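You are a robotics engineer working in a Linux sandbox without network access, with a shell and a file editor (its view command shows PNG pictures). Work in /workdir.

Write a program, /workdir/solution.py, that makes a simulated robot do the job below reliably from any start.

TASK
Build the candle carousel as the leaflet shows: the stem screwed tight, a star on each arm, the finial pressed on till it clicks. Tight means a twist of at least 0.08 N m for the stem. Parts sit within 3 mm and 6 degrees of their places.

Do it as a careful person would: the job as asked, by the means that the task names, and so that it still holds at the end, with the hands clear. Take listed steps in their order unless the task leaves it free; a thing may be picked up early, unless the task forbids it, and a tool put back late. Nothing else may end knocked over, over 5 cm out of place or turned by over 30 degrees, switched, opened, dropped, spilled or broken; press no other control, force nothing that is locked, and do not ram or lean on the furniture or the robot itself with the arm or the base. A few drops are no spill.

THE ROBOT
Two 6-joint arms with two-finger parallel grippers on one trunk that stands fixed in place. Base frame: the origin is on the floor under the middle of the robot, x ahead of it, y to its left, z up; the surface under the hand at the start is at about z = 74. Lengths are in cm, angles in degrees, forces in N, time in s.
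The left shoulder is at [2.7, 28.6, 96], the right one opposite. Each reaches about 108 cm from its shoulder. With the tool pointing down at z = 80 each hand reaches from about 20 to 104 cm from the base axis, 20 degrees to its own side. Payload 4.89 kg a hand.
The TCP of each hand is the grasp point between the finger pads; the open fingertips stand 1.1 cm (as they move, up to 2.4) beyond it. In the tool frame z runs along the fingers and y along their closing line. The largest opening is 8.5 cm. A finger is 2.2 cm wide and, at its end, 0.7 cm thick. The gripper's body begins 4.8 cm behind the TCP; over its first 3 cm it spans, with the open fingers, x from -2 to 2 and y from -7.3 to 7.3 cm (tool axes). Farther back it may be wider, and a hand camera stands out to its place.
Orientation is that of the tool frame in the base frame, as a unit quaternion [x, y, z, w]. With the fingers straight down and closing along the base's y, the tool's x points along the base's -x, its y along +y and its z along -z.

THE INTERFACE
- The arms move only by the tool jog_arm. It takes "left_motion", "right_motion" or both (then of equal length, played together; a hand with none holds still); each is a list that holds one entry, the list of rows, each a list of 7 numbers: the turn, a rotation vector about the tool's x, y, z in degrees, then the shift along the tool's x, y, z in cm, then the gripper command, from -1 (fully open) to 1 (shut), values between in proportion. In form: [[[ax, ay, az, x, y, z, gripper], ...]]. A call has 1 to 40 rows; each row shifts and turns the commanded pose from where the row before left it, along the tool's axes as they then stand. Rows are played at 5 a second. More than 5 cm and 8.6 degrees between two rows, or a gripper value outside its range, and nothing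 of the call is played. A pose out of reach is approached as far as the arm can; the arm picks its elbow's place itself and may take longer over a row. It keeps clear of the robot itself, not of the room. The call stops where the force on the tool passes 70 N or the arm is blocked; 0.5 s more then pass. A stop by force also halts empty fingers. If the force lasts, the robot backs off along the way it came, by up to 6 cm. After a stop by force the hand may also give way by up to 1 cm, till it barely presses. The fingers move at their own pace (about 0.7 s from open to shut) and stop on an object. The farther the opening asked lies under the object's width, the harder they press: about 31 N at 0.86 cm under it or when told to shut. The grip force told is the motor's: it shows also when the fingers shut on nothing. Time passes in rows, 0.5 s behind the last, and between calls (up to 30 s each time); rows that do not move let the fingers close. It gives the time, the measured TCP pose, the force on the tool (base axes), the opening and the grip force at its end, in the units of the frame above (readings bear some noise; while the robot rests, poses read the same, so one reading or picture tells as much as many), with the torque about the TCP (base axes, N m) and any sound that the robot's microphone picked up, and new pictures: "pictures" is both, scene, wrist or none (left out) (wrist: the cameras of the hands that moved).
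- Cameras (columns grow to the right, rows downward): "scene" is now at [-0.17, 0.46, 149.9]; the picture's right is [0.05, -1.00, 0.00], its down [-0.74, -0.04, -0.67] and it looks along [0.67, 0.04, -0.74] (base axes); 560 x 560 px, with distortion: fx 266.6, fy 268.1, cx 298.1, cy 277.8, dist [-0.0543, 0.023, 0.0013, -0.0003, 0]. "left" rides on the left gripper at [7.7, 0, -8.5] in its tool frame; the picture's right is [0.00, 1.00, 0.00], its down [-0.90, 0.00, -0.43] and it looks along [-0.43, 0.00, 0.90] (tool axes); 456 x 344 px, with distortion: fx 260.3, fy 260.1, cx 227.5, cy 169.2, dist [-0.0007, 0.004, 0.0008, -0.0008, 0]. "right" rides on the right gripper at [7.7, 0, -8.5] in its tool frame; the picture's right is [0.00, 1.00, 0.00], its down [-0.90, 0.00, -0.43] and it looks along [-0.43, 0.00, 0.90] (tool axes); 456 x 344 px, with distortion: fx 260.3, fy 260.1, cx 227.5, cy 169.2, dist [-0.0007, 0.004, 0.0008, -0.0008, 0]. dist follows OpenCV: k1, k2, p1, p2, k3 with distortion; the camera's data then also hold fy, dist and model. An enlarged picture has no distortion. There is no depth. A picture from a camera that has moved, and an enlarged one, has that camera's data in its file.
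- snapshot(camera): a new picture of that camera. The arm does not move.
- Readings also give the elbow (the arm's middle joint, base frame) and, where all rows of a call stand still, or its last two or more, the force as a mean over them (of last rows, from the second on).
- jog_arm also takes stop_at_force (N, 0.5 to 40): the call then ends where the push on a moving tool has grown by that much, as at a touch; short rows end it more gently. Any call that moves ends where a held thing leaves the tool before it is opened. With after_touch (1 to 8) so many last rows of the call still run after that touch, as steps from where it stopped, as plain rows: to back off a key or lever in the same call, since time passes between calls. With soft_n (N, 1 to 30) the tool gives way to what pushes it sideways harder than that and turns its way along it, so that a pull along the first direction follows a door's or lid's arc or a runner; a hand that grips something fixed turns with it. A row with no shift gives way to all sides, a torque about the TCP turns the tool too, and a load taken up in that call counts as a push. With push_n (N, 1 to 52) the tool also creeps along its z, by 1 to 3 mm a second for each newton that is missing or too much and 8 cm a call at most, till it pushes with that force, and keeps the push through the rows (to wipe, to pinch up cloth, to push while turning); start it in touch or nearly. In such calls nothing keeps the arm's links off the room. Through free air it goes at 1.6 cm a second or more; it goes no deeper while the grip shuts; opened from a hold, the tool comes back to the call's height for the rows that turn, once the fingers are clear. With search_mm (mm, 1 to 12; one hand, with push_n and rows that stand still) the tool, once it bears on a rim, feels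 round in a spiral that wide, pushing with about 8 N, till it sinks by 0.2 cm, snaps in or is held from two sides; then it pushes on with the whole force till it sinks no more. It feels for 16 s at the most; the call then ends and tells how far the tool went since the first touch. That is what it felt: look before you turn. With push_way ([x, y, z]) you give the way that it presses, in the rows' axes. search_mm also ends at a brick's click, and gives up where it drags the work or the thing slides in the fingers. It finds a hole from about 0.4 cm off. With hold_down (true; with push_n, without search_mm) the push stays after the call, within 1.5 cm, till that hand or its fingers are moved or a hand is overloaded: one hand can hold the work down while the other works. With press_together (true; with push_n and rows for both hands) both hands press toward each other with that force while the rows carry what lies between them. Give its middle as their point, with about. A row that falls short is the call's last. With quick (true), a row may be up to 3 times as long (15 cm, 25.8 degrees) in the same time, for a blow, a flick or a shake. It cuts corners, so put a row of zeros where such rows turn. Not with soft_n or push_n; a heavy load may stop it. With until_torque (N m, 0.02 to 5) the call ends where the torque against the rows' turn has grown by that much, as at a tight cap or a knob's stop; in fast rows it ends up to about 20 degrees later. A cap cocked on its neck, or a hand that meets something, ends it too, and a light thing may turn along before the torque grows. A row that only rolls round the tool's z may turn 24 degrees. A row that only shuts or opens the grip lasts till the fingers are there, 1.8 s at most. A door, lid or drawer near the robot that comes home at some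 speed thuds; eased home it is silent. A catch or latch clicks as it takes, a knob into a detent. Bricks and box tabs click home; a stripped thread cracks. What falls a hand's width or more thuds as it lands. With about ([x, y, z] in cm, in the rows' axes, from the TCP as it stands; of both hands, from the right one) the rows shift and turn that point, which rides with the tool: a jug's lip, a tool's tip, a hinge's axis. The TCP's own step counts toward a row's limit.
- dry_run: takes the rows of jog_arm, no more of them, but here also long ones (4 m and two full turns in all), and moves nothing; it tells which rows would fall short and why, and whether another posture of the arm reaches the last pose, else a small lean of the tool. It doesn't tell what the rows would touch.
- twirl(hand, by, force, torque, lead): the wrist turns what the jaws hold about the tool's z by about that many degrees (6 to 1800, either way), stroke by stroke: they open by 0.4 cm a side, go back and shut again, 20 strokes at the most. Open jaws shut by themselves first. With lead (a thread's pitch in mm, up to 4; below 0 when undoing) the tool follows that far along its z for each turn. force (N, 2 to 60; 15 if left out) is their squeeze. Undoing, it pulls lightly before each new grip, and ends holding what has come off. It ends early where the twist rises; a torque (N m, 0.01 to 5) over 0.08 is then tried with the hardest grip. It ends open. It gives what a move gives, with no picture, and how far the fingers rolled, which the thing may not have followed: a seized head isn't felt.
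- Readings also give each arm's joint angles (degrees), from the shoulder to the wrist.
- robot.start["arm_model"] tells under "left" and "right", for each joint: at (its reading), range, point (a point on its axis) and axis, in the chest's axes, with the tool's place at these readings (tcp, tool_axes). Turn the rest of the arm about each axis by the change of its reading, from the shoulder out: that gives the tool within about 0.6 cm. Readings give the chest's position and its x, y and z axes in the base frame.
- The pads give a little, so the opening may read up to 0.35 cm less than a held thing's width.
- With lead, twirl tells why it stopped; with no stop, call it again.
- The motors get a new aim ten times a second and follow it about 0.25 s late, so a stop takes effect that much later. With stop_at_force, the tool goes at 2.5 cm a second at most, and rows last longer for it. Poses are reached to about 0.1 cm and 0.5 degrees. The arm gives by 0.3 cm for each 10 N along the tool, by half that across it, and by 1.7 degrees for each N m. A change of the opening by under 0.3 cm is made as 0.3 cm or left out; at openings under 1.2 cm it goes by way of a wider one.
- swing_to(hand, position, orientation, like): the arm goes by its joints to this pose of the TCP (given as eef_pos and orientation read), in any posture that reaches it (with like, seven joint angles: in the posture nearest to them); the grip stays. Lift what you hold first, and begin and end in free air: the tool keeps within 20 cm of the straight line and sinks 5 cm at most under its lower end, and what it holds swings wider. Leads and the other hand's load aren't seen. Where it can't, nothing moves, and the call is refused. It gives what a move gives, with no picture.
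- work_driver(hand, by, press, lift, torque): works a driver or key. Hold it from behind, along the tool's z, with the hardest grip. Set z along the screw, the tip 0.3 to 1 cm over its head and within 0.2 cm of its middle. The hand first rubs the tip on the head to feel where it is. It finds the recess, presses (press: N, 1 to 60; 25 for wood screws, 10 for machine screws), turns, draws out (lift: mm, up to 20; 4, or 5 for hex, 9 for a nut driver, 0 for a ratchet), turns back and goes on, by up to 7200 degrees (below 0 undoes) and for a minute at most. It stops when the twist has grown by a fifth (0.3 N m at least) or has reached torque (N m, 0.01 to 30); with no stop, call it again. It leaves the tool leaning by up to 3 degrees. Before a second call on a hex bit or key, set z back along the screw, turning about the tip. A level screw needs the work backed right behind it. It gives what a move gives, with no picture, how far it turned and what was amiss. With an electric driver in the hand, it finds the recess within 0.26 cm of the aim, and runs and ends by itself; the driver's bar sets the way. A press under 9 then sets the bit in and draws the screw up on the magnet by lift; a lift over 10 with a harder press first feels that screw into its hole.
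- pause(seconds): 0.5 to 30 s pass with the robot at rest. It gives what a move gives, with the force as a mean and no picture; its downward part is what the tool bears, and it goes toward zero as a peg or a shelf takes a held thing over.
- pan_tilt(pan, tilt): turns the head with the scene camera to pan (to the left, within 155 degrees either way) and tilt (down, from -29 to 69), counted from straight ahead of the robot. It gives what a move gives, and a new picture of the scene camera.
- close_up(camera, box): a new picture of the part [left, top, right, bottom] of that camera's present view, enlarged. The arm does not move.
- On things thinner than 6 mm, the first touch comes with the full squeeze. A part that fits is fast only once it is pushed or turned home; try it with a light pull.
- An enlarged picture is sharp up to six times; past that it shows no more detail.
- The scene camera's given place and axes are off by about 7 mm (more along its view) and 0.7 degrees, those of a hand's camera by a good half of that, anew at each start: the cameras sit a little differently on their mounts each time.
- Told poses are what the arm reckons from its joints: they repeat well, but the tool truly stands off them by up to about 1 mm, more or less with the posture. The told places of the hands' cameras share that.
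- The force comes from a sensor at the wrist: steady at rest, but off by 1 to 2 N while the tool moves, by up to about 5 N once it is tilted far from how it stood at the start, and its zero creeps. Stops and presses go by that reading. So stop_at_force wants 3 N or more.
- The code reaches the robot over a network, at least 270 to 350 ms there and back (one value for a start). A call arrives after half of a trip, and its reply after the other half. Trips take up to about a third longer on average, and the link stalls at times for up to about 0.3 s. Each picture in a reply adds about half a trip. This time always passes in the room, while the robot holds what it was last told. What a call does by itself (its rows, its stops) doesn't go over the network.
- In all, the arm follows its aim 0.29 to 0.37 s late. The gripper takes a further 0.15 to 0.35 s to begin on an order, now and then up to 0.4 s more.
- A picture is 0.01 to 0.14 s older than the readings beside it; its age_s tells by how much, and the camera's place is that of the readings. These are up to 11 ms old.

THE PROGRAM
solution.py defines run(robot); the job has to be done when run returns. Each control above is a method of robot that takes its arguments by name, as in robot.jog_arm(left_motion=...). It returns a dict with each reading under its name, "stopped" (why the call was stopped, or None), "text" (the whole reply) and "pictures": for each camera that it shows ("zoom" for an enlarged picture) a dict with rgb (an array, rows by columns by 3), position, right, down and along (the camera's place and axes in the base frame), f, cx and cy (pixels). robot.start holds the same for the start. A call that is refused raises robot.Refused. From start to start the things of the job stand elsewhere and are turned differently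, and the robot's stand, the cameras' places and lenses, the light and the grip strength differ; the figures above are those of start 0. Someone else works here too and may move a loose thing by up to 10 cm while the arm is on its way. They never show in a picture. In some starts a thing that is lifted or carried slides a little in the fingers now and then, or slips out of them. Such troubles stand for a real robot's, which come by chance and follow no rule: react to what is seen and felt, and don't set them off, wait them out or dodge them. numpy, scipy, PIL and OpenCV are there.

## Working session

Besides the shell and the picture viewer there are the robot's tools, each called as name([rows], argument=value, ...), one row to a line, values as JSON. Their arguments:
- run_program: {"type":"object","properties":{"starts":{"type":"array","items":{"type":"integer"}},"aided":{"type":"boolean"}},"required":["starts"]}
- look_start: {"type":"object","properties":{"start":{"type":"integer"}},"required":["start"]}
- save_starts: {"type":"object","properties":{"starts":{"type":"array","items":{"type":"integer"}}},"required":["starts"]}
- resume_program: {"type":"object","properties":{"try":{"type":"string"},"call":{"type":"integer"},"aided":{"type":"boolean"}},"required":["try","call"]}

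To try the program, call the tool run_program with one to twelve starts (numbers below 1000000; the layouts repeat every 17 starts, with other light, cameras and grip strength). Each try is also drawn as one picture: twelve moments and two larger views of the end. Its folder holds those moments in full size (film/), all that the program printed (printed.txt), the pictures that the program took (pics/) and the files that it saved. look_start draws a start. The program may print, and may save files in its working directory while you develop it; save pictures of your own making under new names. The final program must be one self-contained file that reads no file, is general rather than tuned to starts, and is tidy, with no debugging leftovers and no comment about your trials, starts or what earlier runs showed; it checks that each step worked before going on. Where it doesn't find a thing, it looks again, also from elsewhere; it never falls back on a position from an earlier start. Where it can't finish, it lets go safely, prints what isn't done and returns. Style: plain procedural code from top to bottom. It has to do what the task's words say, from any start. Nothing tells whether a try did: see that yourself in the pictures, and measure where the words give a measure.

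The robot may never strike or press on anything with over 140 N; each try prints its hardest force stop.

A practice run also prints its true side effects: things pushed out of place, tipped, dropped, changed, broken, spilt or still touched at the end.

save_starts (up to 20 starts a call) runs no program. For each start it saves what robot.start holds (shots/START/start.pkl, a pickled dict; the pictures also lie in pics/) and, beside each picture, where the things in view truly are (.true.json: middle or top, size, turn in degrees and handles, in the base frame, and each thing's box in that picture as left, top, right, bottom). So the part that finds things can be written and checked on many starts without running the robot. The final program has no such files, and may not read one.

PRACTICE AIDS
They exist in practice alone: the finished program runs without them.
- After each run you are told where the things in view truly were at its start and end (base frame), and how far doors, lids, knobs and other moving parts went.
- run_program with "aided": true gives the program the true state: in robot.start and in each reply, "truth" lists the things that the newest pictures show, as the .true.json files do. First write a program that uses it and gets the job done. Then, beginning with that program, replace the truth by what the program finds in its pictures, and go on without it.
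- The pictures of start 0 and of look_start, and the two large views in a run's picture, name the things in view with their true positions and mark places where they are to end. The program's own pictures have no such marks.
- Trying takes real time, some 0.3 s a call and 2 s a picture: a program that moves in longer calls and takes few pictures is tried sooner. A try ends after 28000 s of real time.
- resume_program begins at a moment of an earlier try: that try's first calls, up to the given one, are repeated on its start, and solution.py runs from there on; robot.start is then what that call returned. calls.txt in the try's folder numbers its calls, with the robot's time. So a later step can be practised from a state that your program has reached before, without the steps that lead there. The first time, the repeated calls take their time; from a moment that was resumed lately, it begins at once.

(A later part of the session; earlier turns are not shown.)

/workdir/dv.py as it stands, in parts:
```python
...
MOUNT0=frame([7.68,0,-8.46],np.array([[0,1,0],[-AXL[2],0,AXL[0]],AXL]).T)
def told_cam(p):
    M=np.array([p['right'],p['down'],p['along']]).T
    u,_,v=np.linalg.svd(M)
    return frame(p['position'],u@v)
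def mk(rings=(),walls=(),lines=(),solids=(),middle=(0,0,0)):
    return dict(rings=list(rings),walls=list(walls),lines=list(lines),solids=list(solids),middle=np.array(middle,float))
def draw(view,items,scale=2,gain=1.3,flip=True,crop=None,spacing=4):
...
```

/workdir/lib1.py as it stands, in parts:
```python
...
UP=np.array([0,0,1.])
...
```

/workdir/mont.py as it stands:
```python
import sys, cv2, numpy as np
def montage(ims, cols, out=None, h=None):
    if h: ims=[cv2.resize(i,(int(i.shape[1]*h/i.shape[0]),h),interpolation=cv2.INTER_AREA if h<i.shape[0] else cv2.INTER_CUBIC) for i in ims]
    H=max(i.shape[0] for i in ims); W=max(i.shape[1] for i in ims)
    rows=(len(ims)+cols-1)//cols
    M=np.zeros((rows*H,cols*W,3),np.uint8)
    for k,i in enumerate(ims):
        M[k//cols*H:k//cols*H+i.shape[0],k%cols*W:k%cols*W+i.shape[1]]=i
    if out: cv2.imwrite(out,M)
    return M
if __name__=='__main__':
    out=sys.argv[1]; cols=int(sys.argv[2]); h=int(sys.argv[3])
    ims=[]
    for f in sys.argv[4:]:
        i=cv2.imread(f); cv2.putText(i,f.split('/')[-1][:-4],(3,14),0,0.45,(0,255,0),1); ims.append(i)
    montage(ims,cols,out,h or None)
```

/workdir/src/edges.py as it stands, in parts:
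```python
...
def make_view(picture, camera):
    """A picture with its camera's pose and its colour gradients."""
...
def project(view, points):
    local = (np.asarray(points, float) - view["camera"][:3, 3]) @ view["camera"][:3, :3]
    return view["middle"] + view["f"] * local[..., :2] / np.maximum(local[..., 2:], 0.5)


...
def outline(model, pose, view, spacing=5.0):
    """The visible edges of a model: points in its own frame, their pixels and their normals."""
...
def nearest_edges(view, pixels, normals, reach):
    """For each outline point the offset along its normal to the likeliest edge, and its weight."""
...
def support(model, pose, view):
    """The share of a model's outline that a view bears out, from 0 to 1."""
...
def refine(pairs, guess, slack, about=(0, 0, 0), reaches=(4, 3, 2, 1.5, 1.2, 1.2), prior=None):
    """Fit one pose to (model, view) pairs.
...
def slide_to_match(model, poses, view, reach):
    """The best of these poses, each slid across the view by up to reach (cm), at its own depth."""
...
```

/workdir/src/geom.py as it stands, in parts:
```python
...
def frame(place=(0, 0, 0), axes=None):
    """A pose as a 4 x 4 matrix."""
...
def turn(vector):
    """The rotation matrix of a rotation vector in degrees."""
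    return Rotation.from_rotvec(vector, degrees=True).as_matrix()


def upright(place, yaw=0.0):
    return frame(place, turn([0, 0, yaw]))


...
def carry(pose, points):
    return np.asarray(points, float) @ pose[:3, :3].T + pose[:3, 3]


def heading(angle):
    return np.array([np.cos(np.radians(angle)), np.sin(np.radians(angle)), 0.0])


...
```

View /workdir/v/a.png

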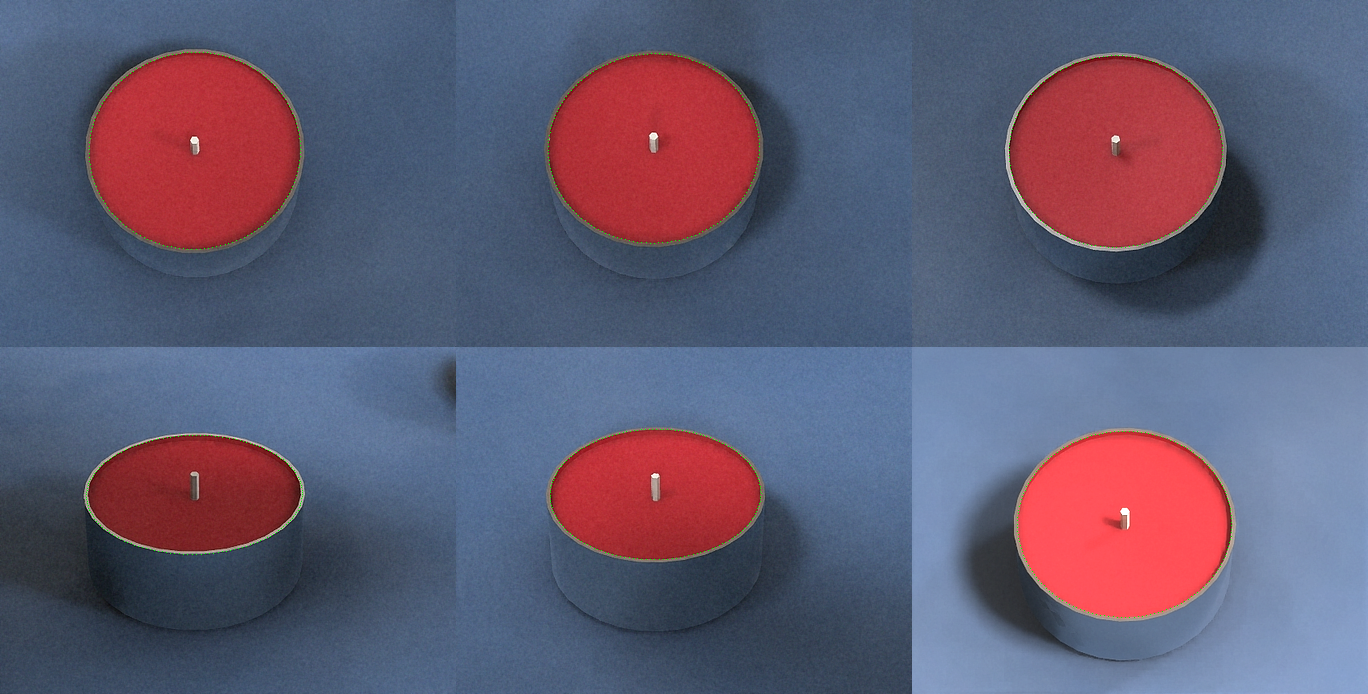

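```bash
cd /workdir; cat >> dv.py <<'EOF'
from scipy.spatial import cKDTree
def bundle(P,free,build,reaches=(3,2,1.5,1.2,1.2),verbose=True):
    """P: dict of params; free: {name:sigma}; build(P)-> list of (model,pose,view-with-camera)"""
    names=list(free); P0=dict(P); P=dict(P); sig=np.array([free[n] for n in names])
    for reach in reaches:
        items=build(P); nud=[build({**P,n:P[n]+0.002}) for n in names]
        J=[];O=[];W=[];idx=[]
        for k,(m,T,v) in enumerate(items):
            pts,px,nr=outline(m,T,v)
            if len(pts)<10: continue
            o,w=nearest_edges(v,px,nr,reach); cols=[]
            for it in nud:
                m2,T2,v2=it[k]; q=pts
                if m2 is not m and repr(m2)!=repr(m):
                    q=outline({**m2,'solids':[]},T,v)[0]; d,ii=cKDTree(q).query(pts); q=np.where(d[:,None]<0.01,q[ii],pts)
                cols.append(((project(v2,carry(T2,q))-px)*nr).sum(1)/0.002)
            J.append(np.column_stack(cols));O.append(o);W.append(w*min(1,100/len(pts)));idx+= [k]*len(o)
        J=np.vstack(J);O=np.concatenate(O);W=np.concatenate(W);idx=np.array(idx)
        ch=np.array([P[n]-P0[n] for n in names]);st=np.zeros(len(names))
        for _ in range(8):
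            t=W/(1+((O-J@st)/(0.7*reach))**2)**2
            H=(J.T*t)@J+np.diag(sig**-2.)
            st=np.linalg.solve(H,J.T@(t*O)-ch/sig**2)
        for n,s in zip(names,st): P[n]+=s
    sd=np.sqrt(np.diag(np.linalg.inv(H)))
    if verbose:
        print(' '.join(f'{n}={P[n]:.3f}({s:.3f})' for n,s in zip(names,sd)))
        print('support',np.array([support(*i) for i in build(P)]).round(2))
    return P
def six(P,n,base=np.eye(4)): return base@frame([P.get(n+k,0) for k in 'xyz'],turn([P.get(n+'r'+k,0) for k in 'xyz']))
def sixfree(n,a,b): return {**{n+k:a for k in 'xyz'},**{n+'r'+k:b for k in 'xyz'}}
def with_cam(v,T): return {**v,'camera':T}
EOF
cat > cal1.py <<'EOF'
from dv import *
from scipy.optimize import least_squares
REC=pickle.load(open('rec12.pkl','rb'))
# per-view rim centre with rim radii fitted
def tea(P): return mk(rings=[(0,0,1.5,P['ri']),(0,0,1.5,1.9)],middle=(0,0,1.5))
obs={'left':[],'right':[]}
for i,r in enumerate(REC):
    if r['tag']!='tea': continue
    v=make_view(r['pic'],told_cam(r['pic']))
    m=tea({'ri':1.835})
    T=slide_to_match(m,[upright([74.1,-16.7,74])],v,1.0)
    T=refine([(m,v)],T,[1,1,1,0,0,0])
    P=dict(x=T[0,3],y=T[1,3],z=T[2,3],ri=1.835)
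    P=bundle(P,dict(x=1,y=1,z=1,ri=.1),lambda P:[(tea(P),upright([P['x'],P['y'],P['z']]),v)],reaches=(1.5,1,1),verbose=False)
    c=carry(np.linalg.inv(v['camera']),[P['x'],P['y'],P['z']+1.5])
    print(i,round(P['ri'],3),c)
    obs[r['hand']].append((r,v['camera'],c))
out={}
for h in obs:
  for mode in ('cam','tool'):
    def res(x):
        D=frame(x[:3],turn(x[3:6]));R=[]
        for r,C,c in obs[h]:
            if mode=='tool':
                Rt=(C@np.linalg.inv(MOUNT0))[:3,:3]; C=frame(r['pos'],Rt)@MOUNT0
            q=carry(np.linalg.inv(C@D),x[6:9]); u=c/np.linalg.norm(c); e=q-c*x[9]
            R.append(np.r_[e-u*(e@u),0.3*(e@u)])
        return np.r_[np.ravel(R),x[3:6]*0.01,(x[9]-1)*1]
    s=least_squares(res,np.r_[np.zeros(6),74.1,-16.7,75.5,1])
    print(h,mode,s.x,'rms',np.sqrt(np.mean(s.fun**2)).round(4)); out[h,mode]=s.x
    if mode=='cam': print(s.fun[:-4].reshape(-1,4).T)
pickle.dump(out,open('cal1.pkl','wb'))
EOF
python3 cal1.py
```

```text
14 1.838 [ 0.497 -1.337 19.681]
15 1.839 [ 0.442 -1.289 19.699]
16 1.834 [ 0.375 -1.385 19.633]
17 1.829 [ 0.516 -1.521 19.504]
18 1.835 [ 0.245 -1.481 19.607]
19 1.833 [ 0.979 -2.098 25.283]
20 1.83 [ 0.574 -1.349 20.75 ]
21 1.838 [ 0.37  -1.359 20.75 ]
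58 1.831 [ 0.295 -2.302 25.572]
59 1.831 [ 0.177 -2.306 25.4  ]
60 1.9 [ 0.254 -2.333 25.966]
61 1.9 [ 0.193 -2.245 26.026]
62 1.897 [ 0.216 -2.309 25.995]
left cam [ -0.238  -0.237   0.576  -0.765   0.115  -0.134  74.027 -16.641  75.585   0.973] rms 0.0334
[[-0.017  0.004  0.002 -0.004  0.015]
 [-0.022 -0.01   0.018  0.004  0.01 ]
 [-0.002 -0.001  0.002  0.     0.001]
 [ 0.064  0.104 -0.062 -0.063 -0.043]]
left tool [ -0.164  -0.247   0.403  -0.917  -0.055  -0.09   74.108 -16.632  75.696   0.976] rms 0.0303
right cam [ -0.401  -0.31    0.013  -0.061  -0.194  -0.057  74.219 -16.7    75.643   1.003] rms 0.0064
[[ 0.001  0.011 -0.003  0.006 -0.01   0.001 -0.011  0.005]
 [-0.006  0.014 -0.015 -0.     0.007 -0.001  0.007 -0.005]
 [-0.     0.001 -0.001 -0.     0.001 -0.     0.001 -0.   ]
 [-0.006 -0.008  0.004  0.012  0.009  0.004 -0.005 -0.009]]
right tool [ -0.366  -0.446   0.004  -0.525  -0.288  -0.476  74.138 -16.628  75.658   1.001] rms 0.0075
```

```bash
cd /workdir; cat > dims.py <<'EOF'
from dv import *
def lathe(profile,x=0,y=0,skip=()):
    rings=[(x,y,z,r) for k,(r,z) in enumerate(profile) if k not in skip]
    walls=[(x,y,z0,r0,z1,r1) for (r0,z0),(r1,z1) in zip(profile,profile[1:]) if z1-z0>0.15]
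    solids=[(x,y,0,min(r0,r1),z0,z1) for (r0,z0),(r1,z1) in zip(profile,profile[1:]) if z1>z0]
    return mk(rings,walls,(),solids)
def join(middle,*ms): return mk(*[sum((m[k] for m in ms),[]) for k in ('rings','walls','lines','solids')],middle)
D=dict(tri=1.835,
 bR=7.1,bz0=0.15,bz1=0.75,bRt=6.95,bz=0.9,cR=4.5,co=2.35,coz=1.42,cot=2.27,cit=2.1,ci=2.0,ciz=1.4,cz=1.5,bo0=1.3,bo1=1.2,boz=1.6,st=0.3,stz=2.45,stt=0.15,
 sf=1.1,sfz=1.3,sb=0.75,sbz=1.9,sz1=9.9,sbt=0.65,sn=0.25,snz=14.85,snt=0.1,
 hr=0.8,hz=1.7,hrt=0.7,hole=0.3,aR=6.4,aw=0.2,az0=0.1,az1=0.4,dr=0.6,dz0=0.1,dz1=0.4,pr=0.2,pz=1.3,pzt=1.5,prt=0.05,
 fz=2.3,f0r=0.8,f0w=0.2,f1r=4.2,f1w=1.2,f2r=4.8,f2w=0.5,fzc=0.6,fs=-0.47,
 vr=0.6,vz=1.32,vrt=0.52,vh=0.25,vx=1.0,vw=0.15,vtop=0.95,vcz=-2.75,vR=1.8,vri=0.72,
 nr0=0.72,nbz=0.7,nr=0.75,nbz2=0.75,ncz=1.5,nrt=0.12)
def base(P):
    ms=[lathe([(P['bR'],P['bz0']),(P['bR'],P['bz1']),(P['bRt'],P['bz'])]),lathe([(P['bo0'],P['bz']),(P['bo1'],P['boz'])]),lathe([(P['st'],P['boz']),(P['st'],P['stz']),(P['stt'],2.7)],skip=(1,2))]
    for a in (0,120,240):
        x,y,_=P['cR']*heading(a)
        ms.append(mk(rings=[(x,y,P['bz'],P['co']),(x,y,P['coz'],P['co']),(x,y,P['cz'],P['cot']),(x,y,P['cz'],P['cit']),(x,y,P['bz'],P['ci'])],solids=[(x,y,P['ci'],P['co'],0.8,P['coz']),(x,y,P['cit'],P['cot'],0.8,P['cz'])]))
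    return join((0,0,1.2),*ms)
def tea(P): return mk(rings=[(0,0,1.5,P['tri']),(0,0,1.5,1.9),(0,0,0,1.9)],walls=[(0,0,0,1.9,1.5,1.9)],solids=[(0,0,0,1.9,0,1.5)],middle=(0,0,1.2))
def stem(P): return join((0,0,7),lathe([(P['sf'],0),(P['sf'],P['sfz']),(P['sb'],P['sbz']),(P['sb'],P['sz1']),(P['sbt'],10)],skip=(2,)),lathe([(P['sn'],10),(P['sn'],P['snz']),(P['snt'],15.1)],skip=(1,)))
def crown(P):
    ms=[lathe([(P['hr'],0),(P['hr'],P['hz']),(P['hrt'],1.8)]),mk(rings=[(0,0,1.8,P['hole'])])]
    for a in (0,120,240):
        u=heading(a);w=heading(a+90);x,y,_=P['aR']*u
        ms+=[lathe([(P['dr'],P['dz0']),(P['dr'],P['dz1'])],x,y),lathe([(P['pr'],P['dz1']),(P['pr'],P['pz']),(P['prt'],P['pzt'])],x,y,skip=(1,2))]
        ms.append(mk(lines=[(0.8*u+s*P['aw']*w+z*UP,5.8*u+s*P['aw']*w+z*UP) for s in (-1,1) for z in (P['az1'],)]))
    return join((0,0,1),*ms)
def fan(P):
    ms=[lathe([(P['hr'],0.9),(P['hr'],P['fz']),(P['hrt'],2.4)],skip=(0,)),mk(rings=[(0,0,2.4,P['hole'])])]
    for a in range(0,360,45):
        u=heading(a);w=heading(a+90)+P['fs']*UP
        c=[r*u+s*ww*w+P['fzc']*UP for s,L in ((1,(0,1,2)),(-1,(2,1,0))) for r,ww in [(P[f'f{k}r'],P[f'f{k}w']) for k in L]]
        ms.append(mk(lines=list(zip(c,c[1:]))))
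    return join((0,0,1),*ms)
def star(P):
    c=[np.array([P['vx'],r*np.sin(a),P['vcz']+r*np.cos(a)]) for a,r in zip(np.radians(np.arange(0,361,36)),[P['vR'],P['vri']]*6)]
    L=list(zip(c[1:-1],c[2:-1]))+[(c[1],0.35*c[1]+0.65*c[0]),(c[9],0.35*c[9]+0.65*c[0])]
    L+=[((P['vx'],s*P['vw'],P['vtop']),(P['vx'],s*P['vw'],-1.3)) for s in (-1,1)]+[((P['vx'],-P['vw'],P['vtop']),(P['vx'],P['vw'],P['vtop']))]
    return join((0.4,0,-1),lathe([(P['vr'],0),(P['vr'],P['vz']),(P['vrt'],1.4)]),mk(rings=[(0,0,1.4,P['vh'])],lines=L))
def finial(P): return join((0,0,1.3),lathe([(P['nr0'],0),(P['nr0'],P['nbz'])]),lathe([(P['nr'],P['nbz2']),(P['nr'],P['ncz']),(P['nrt'],2.6)]))
REC=pickle.load(open('rec12.pkl','rb'))
V=[make_view(r['pic'],told_cam(r['pic'])) for r in REC]
POSE=dict(tea=upright([74.1,-16.7,74]),base=upright([92.1,-2.8,74],1),star=upright([93.7,-24.48,80.3],185),finial=upright([78,-40.1,74]),crown=upright([82.4,22.12,75.2],177),fan=upright([83.1,34.1,75.2],177),stem=upright([81.9,12.2,75.2]))
USE=[('tea',i) for i in list(range(14,22))+list(range(58,63))]+[('base',i) for i in range(22,31)]+[('star',i) for i in range(31,37)]+[('finial',37),('finial',38)]+[('crown',i+k) for i in (39,44,49) for k in (0,1,2)]+[('fan',i+k) for i in (39,44,49) for k in (3,4)]+[('stem',i) for i in range(54,58)]
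def build_for(use):
    def build(P):
        ms={n:globals()[n](P) for n in {n for n,_ in use}}
        return [(ms[n],six(P,n+REC[i]['hand'][0],POSE[n]),with_cam(V[i],six(P,REC[i]['hand'],V[i]['camera']))) for n,i in use]
    return build
def show(P,use,out,cols=3,scale=1):
    montage([draw(v,[(m,T)],scale,spacing=5 if scale>1 else 4) for m,T,v in build_for(use)(P)],cols,out)
if __name__=='__main__':
    P=dict(D)
    for h,x in (('right',[-0.401,-0.31,0.013,-0.061,-0.194,-0.057]),('left',[-0.2,-0.05,0.0,-0.3,0,0])):
        P.update({h+k:v for k,v in zip(('x','y','z','rx','ry','rz'),x)})
    for n,i in USE: P.update({k:0 for k in sixfree(n+REC[i]['hand'][0],1,1)})
    P.update(tearx=0.0,tearz=0.14)
    u=[x for x in USE if x[0]=='tea']
    P=bundle(P,{**sixfree('left',.3,.4),**sixfree('right',.3,.4),**{'tea'+h+k:.2 for h in 'lr' for k in 'xyz'}},build_for(u),reaches=(10,8,6,4,3,2,1.5,1))
    for n in POSE:
        if n=='tea': continue
        u=[x for x in USE if x[0]==n]; h=REC[u[0][1]]['hand'][0]
        P=bundle(P,{**{n+h+k:.2 for k in 'xyz'},n+h+'rz':2},build_for(u),reaches=(10,8,6,4,3,2))
    pickle.dump(P,open('P0.pkl','wb'))
    show(P,[('base',22),('base',23),('base',24),('star',31),('star',34),('finial',38),('crown',49),('crown',50),('crown',51),('fan',47),('stem',56),('stem',57)],'v/a.png',4)
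EOF
python3 dims.py
```

```text
leftx=-0.143(0.096) lefty=0.107(0.055) leftz=0.674(0.019) leftrx=0.183(0.121) leftry=-0.120(0.232) leftrz=-0.257(0.244) rightx=-0.400(0.014) righty=-0.349(0.016) rightz=0.098(0.012) rightrx=-0.122(0.040) rightry=-0.196(0.042) rightrz=0.062(0.158) tealx=-0.091(0.002) tealy=0.027(0.002) tealz=-0.020(0.011) tearx=0.117(0.002) teary=0.002(0.002) tearz=0.128(0.007)
support [0.75 0.51 0.75 0.8  0.58 0.83 0.71 0.64 0.61 0.8  0.5  0.6  0.58]
baserx=0.041(0.003) basery=-0.026(0.002) baserz=0.052(0.004) baserrz=0.140(0.043)
support [0.39 0.3  0.17 0.38 0.28 0.2  0.42 0.31 0.24]
starrx=-0.112(0.003) starry=0.092(0.002) starrz=0.011(0.003) starrrz=-1.591(0.159)
support [0.39 0.34 0.34 0.27 0.39 0.32]
finialrx=0.073(0.003) finialry=-0.036(0.003) finialrz=0.114(0.005) finialrrz=0.000(2.000)
support [0.38 0.34]
crownlx=0.097(0.002) crownly=0.009(0.002) crownlz=-0.193(0.002) crownlrz=-0.233(0.018)
support [0.57 0.41 0.54 0.56 0.39 0.65 0.55 0.36 0.52]
fanlx=0.139(0.005) fanly=0.002(0.003) fanlz=0.101(0.007) fanlrz=-2.093(0.087)
support [0.13 0.11 0.15 0.15 0.11 0.1 ]
stemlx=-0.129(0.002) stemly=-0.066(0.001) stemlz=-0.067(0.005) stemlrz=0.001(2.000)
support [0.69 0.56 0.59 0.56]
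```

View /workdir/v/a.png

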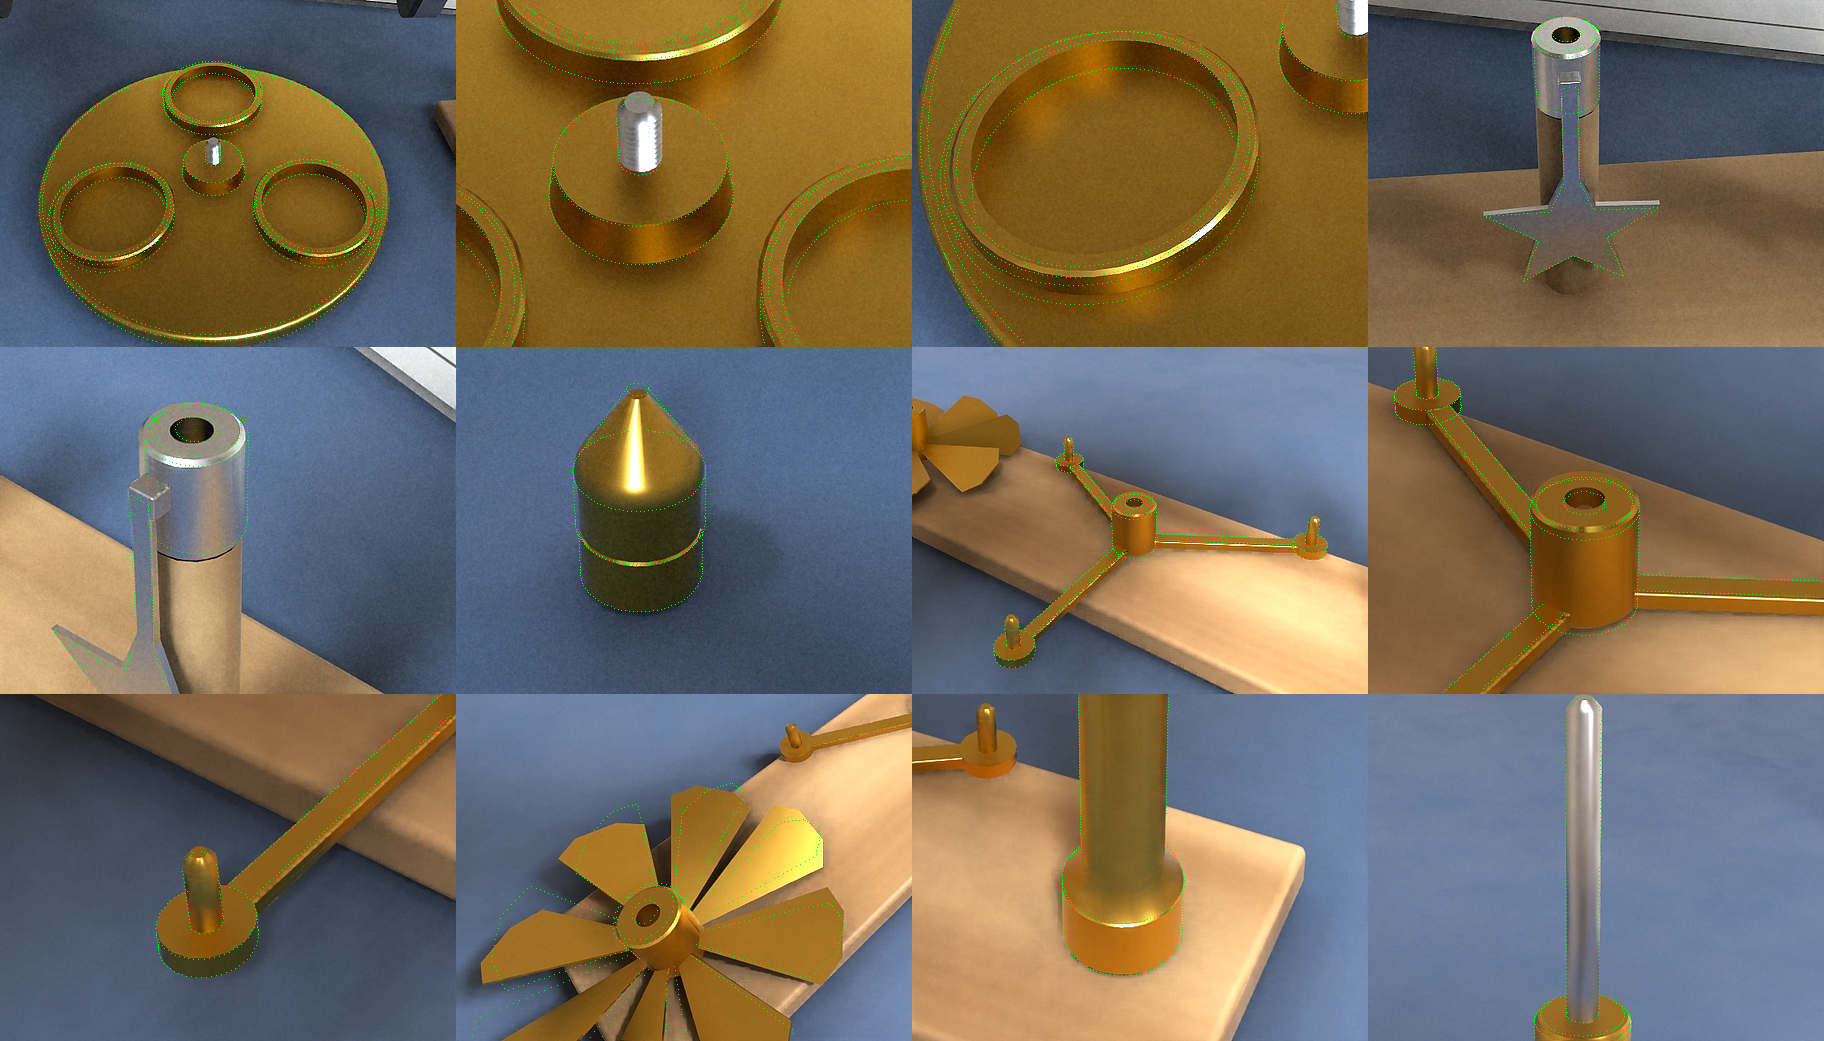

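```bash
cd /workdir && ls -la && cat lib1.py
```

```text
total 29436
drwxr-xr-x  8 agent agent     4096 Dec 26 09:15 .
drwxr-xr-x 22 root  root      4096 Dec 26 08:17 ..
-rw-r--r--  1 agent agent     2512 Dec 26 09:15 P0.pkl
-rw-r--r--  1 agent agent      606 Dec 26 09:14 cal1.pkl
-rw-r--r--  1 agent agent     1462 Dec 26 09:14 cal1.py
-rw-r--r--  1 agent agent     5397 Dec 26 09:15 dims.py
-rw-r--r--  1 agent agent     3078 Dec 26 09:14 dv.py
-rw-r--r--  1 agent agent     2276 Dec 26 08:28 lib0.py
-rw-r--r--  1 agent agent     4022 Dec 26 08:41 lib1.py
-rw-r--r--  1 agent agent      769 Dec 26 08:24 mont.py
drwxr-xr-x  2 agent agent     4096 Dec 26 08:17 pics
-rw-r--r--  1 agent agent 30057909 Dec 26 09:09 rec12.pkl
drwxr-xr-x 13 agent agent     4096 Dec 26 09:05 runs
drwxr-xr-x 19 agent agent     4096 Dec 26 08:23 shots
-rw-r--r--  1 agent agent     6519 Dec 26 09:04 solution.py
drwxr-xr-x  2 agent agent     4096 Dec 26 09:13 src
drwxr-xr-x  3 agent agent     4096 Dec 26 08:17 start0
drwxr-xr-x  2 agent agent     4096 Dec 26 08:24 v
import numpy as np, cv2, pickle, time
from scipy.spatial.transform import Rotation as Rot
S={}; CMD={}; G={'left':-1,'right':-1}
UP=np.array([0,0,1.])
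def note(r):
    if 'left_eef_pos' in r: S['r']=r
    if r.get('truth') and r.get('pictures'): S['truth']=r['truth']
    return r
def pose(h):
    r=S['r']
    return np.array(r[h+'_eef_pos'],float), Rot.from_quat(r[h+'_orientation']).as_matrix()
def begin(robot):
    S['robot']=robot; note(robot.start); S['t0']=time.time()
    if 'left_eef_pos' not in robot.start: note(robot.pause(seconds=0.5))
    for h in G:
        CMD[h]=pose(h)
        G[h]=1 if S['r'][h+'_grip_force']>5 else gv(S['r'][h+'_finger_gap'])
def Rz(a): return Rot.from_euler('z',a,degrees=True).as_matrix()
def down(yaw=0,pitch=0):
    return Rz(yaw)@Rot.from_euler('y',-pitch,degrees=True).as_matrix()@np.diag([-1.,1,-1])
def gv(gap): return float(np.clip(1-2*gap/8.5,-1,1))
def show(h,tag=''):
    r=S['r']
    ex=[l[:160] for l in r['text'].split('\n') if not l.startswith(('left_','right_','chest','head','time','left joints','right joints','stopped in row'))]
    print(f"{tag:8s} t{r['time']} {h[0]} p{r[h+'_eef_pos']} F{r.get(h+'_mean force',r[h+'_wrist_force'])} T{r[h+'_torque']} gap {r[h+'_finger_gap']} g{r[h+'_grip_force']}".replace(', ',' '), (r['stopped'] or '')[:70], ex or '')
def rows_to(h,p1,R1,step=4.0,ang=8.0):
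    p0,R0=CMD[h]
    rv=Rot.from_matrix(R0.T@R1).as_rotvec(degrees=True)
    n=int(max(1,np.ceil(np.linalg.norm(p1-p0)/step),np.ceil(np.linalg.norm(rv)/ang)))
    rows=[];R=R0
    for i in range(n):
        rows.append([*(rv/n),*(R.T@(p1-p0)/n),G[h]])
        R=R@Rot.from_rotvec(rv/n,degrees=True).as_matrix()
    return [[float(x) for x in r] for r in rows]
def jog(h,rows,**k):
    r=note(S['robot'].jog_arm(**{h+'_motion':[rows]},**k))
    p,R=CMD[h]
    for w in rows:
        p=p+R@np.array(w[3:6]); R=R@Rot.from_rotvec(w[:3],degrees=True).as_matrix()
    CMD[h]=(p,R)
    if r['stopped'] or 'push_n' in k or 'soft_n' in k or np.linalg.norm(p-pose(h)[0])>0.4: CMD[h]=pose(h)
    return r
def go(h,p,R=None,step=4.0,tag='go',**k):
    p=np.array(p,float)
    if R is None: R=CMD[h][1]
    rows=rows_to(h,p,R,step)
    for i in range(0,len(rows),40):
        r=jog(h,rows[i:i+40],**k)
    q,Q=pose(h)
    
    if k or np.linalg.norm(q-p)>0.2 or tag!='go': show(h,tag)
    if np.linalg.norm(q-p)>0.2 and not k: print('      err',(q-p).round(2),Rot.from_matrix(Q@R.T).as_rotvec(degrees=True).round(2),'J',r[h+'_joint angles'])
    return r
def by(h,d,**k): return go(h,CMD[h][0]+np.array(d,float),**k)
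def grip(h,gap):
    G[h]=gv(gap)
    r=jog(h,[[0,0,0,0,0,0,G[h]]]); show(h,f'grip {gap}')
    return r
def rest(h,t=0.5):
    note(S['robot'].pause(seconds=t)); show(h,'pause')
def ext(gap): return np.interp(gap,[0,1.5,2.5,4,6,8.5],[2.4,2.38,2.33,2.2,1.85,1.1])
def tcp_for(tip,R,gap): return np.array(tip,float)-ext(gap)*R[:,2]
CAM=np.array([7.7,0,-8.5]);AX=np.array([-0.43,0,0.903]);DN=np.array([-0.903,0,-0.43])
def look_pose(target,dist,yaw,pitch,up=0):
    R=down(yaw,pitch)
    d=AX-np.tan(np.radians(up))*DN; d/=np.linalg.norm(d)
    return np.array(target)-R@(CAM+d*dist),R
def zoom_at(h,target,size):
    p,R=pose(h)
    q=R.T@(np.array(target)-p)-CAM
    z=q@AX; u=227.5+260.3*q[1]/z; v=169.2+260.3*(q@DN)/z
    w=min(456,max(76,260.3*size/z)); hh=w*344/456
    u=np.clip(u,w/2,456-w/2); v=np.clip(v,hh/2,344-hh/2)
    return note(S['robot'].close_up(camera=h,box=[int(u-w/2),int(v-hh/2),int(u+w/2),int(v+hh/2)]))
def snap(c): return note(S['robot'].snapshot(camera=c))
def truth(name,near=None):
    L=[t for t in S['truth'] if name in t['name']]
    if near is not None: L.sort(key=lambda t:np.linalg.norm(np.array(t['centre'][:2])-np.array(near)[:2]))
    if L: print('   truth',name,L[0]['centre'],L[0]['yaw'],L[0]['tilt'],L[0]['foot_top_z'])
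    else: print('   truth',name,'not seen')
    return L[0] if L else None
def xy(t,z): return np.array([*t['centre'][:2],z])
def dirn(a): return np.array([np.cos(np.radians(a)),np.sin(np.radians(a)),0])
```

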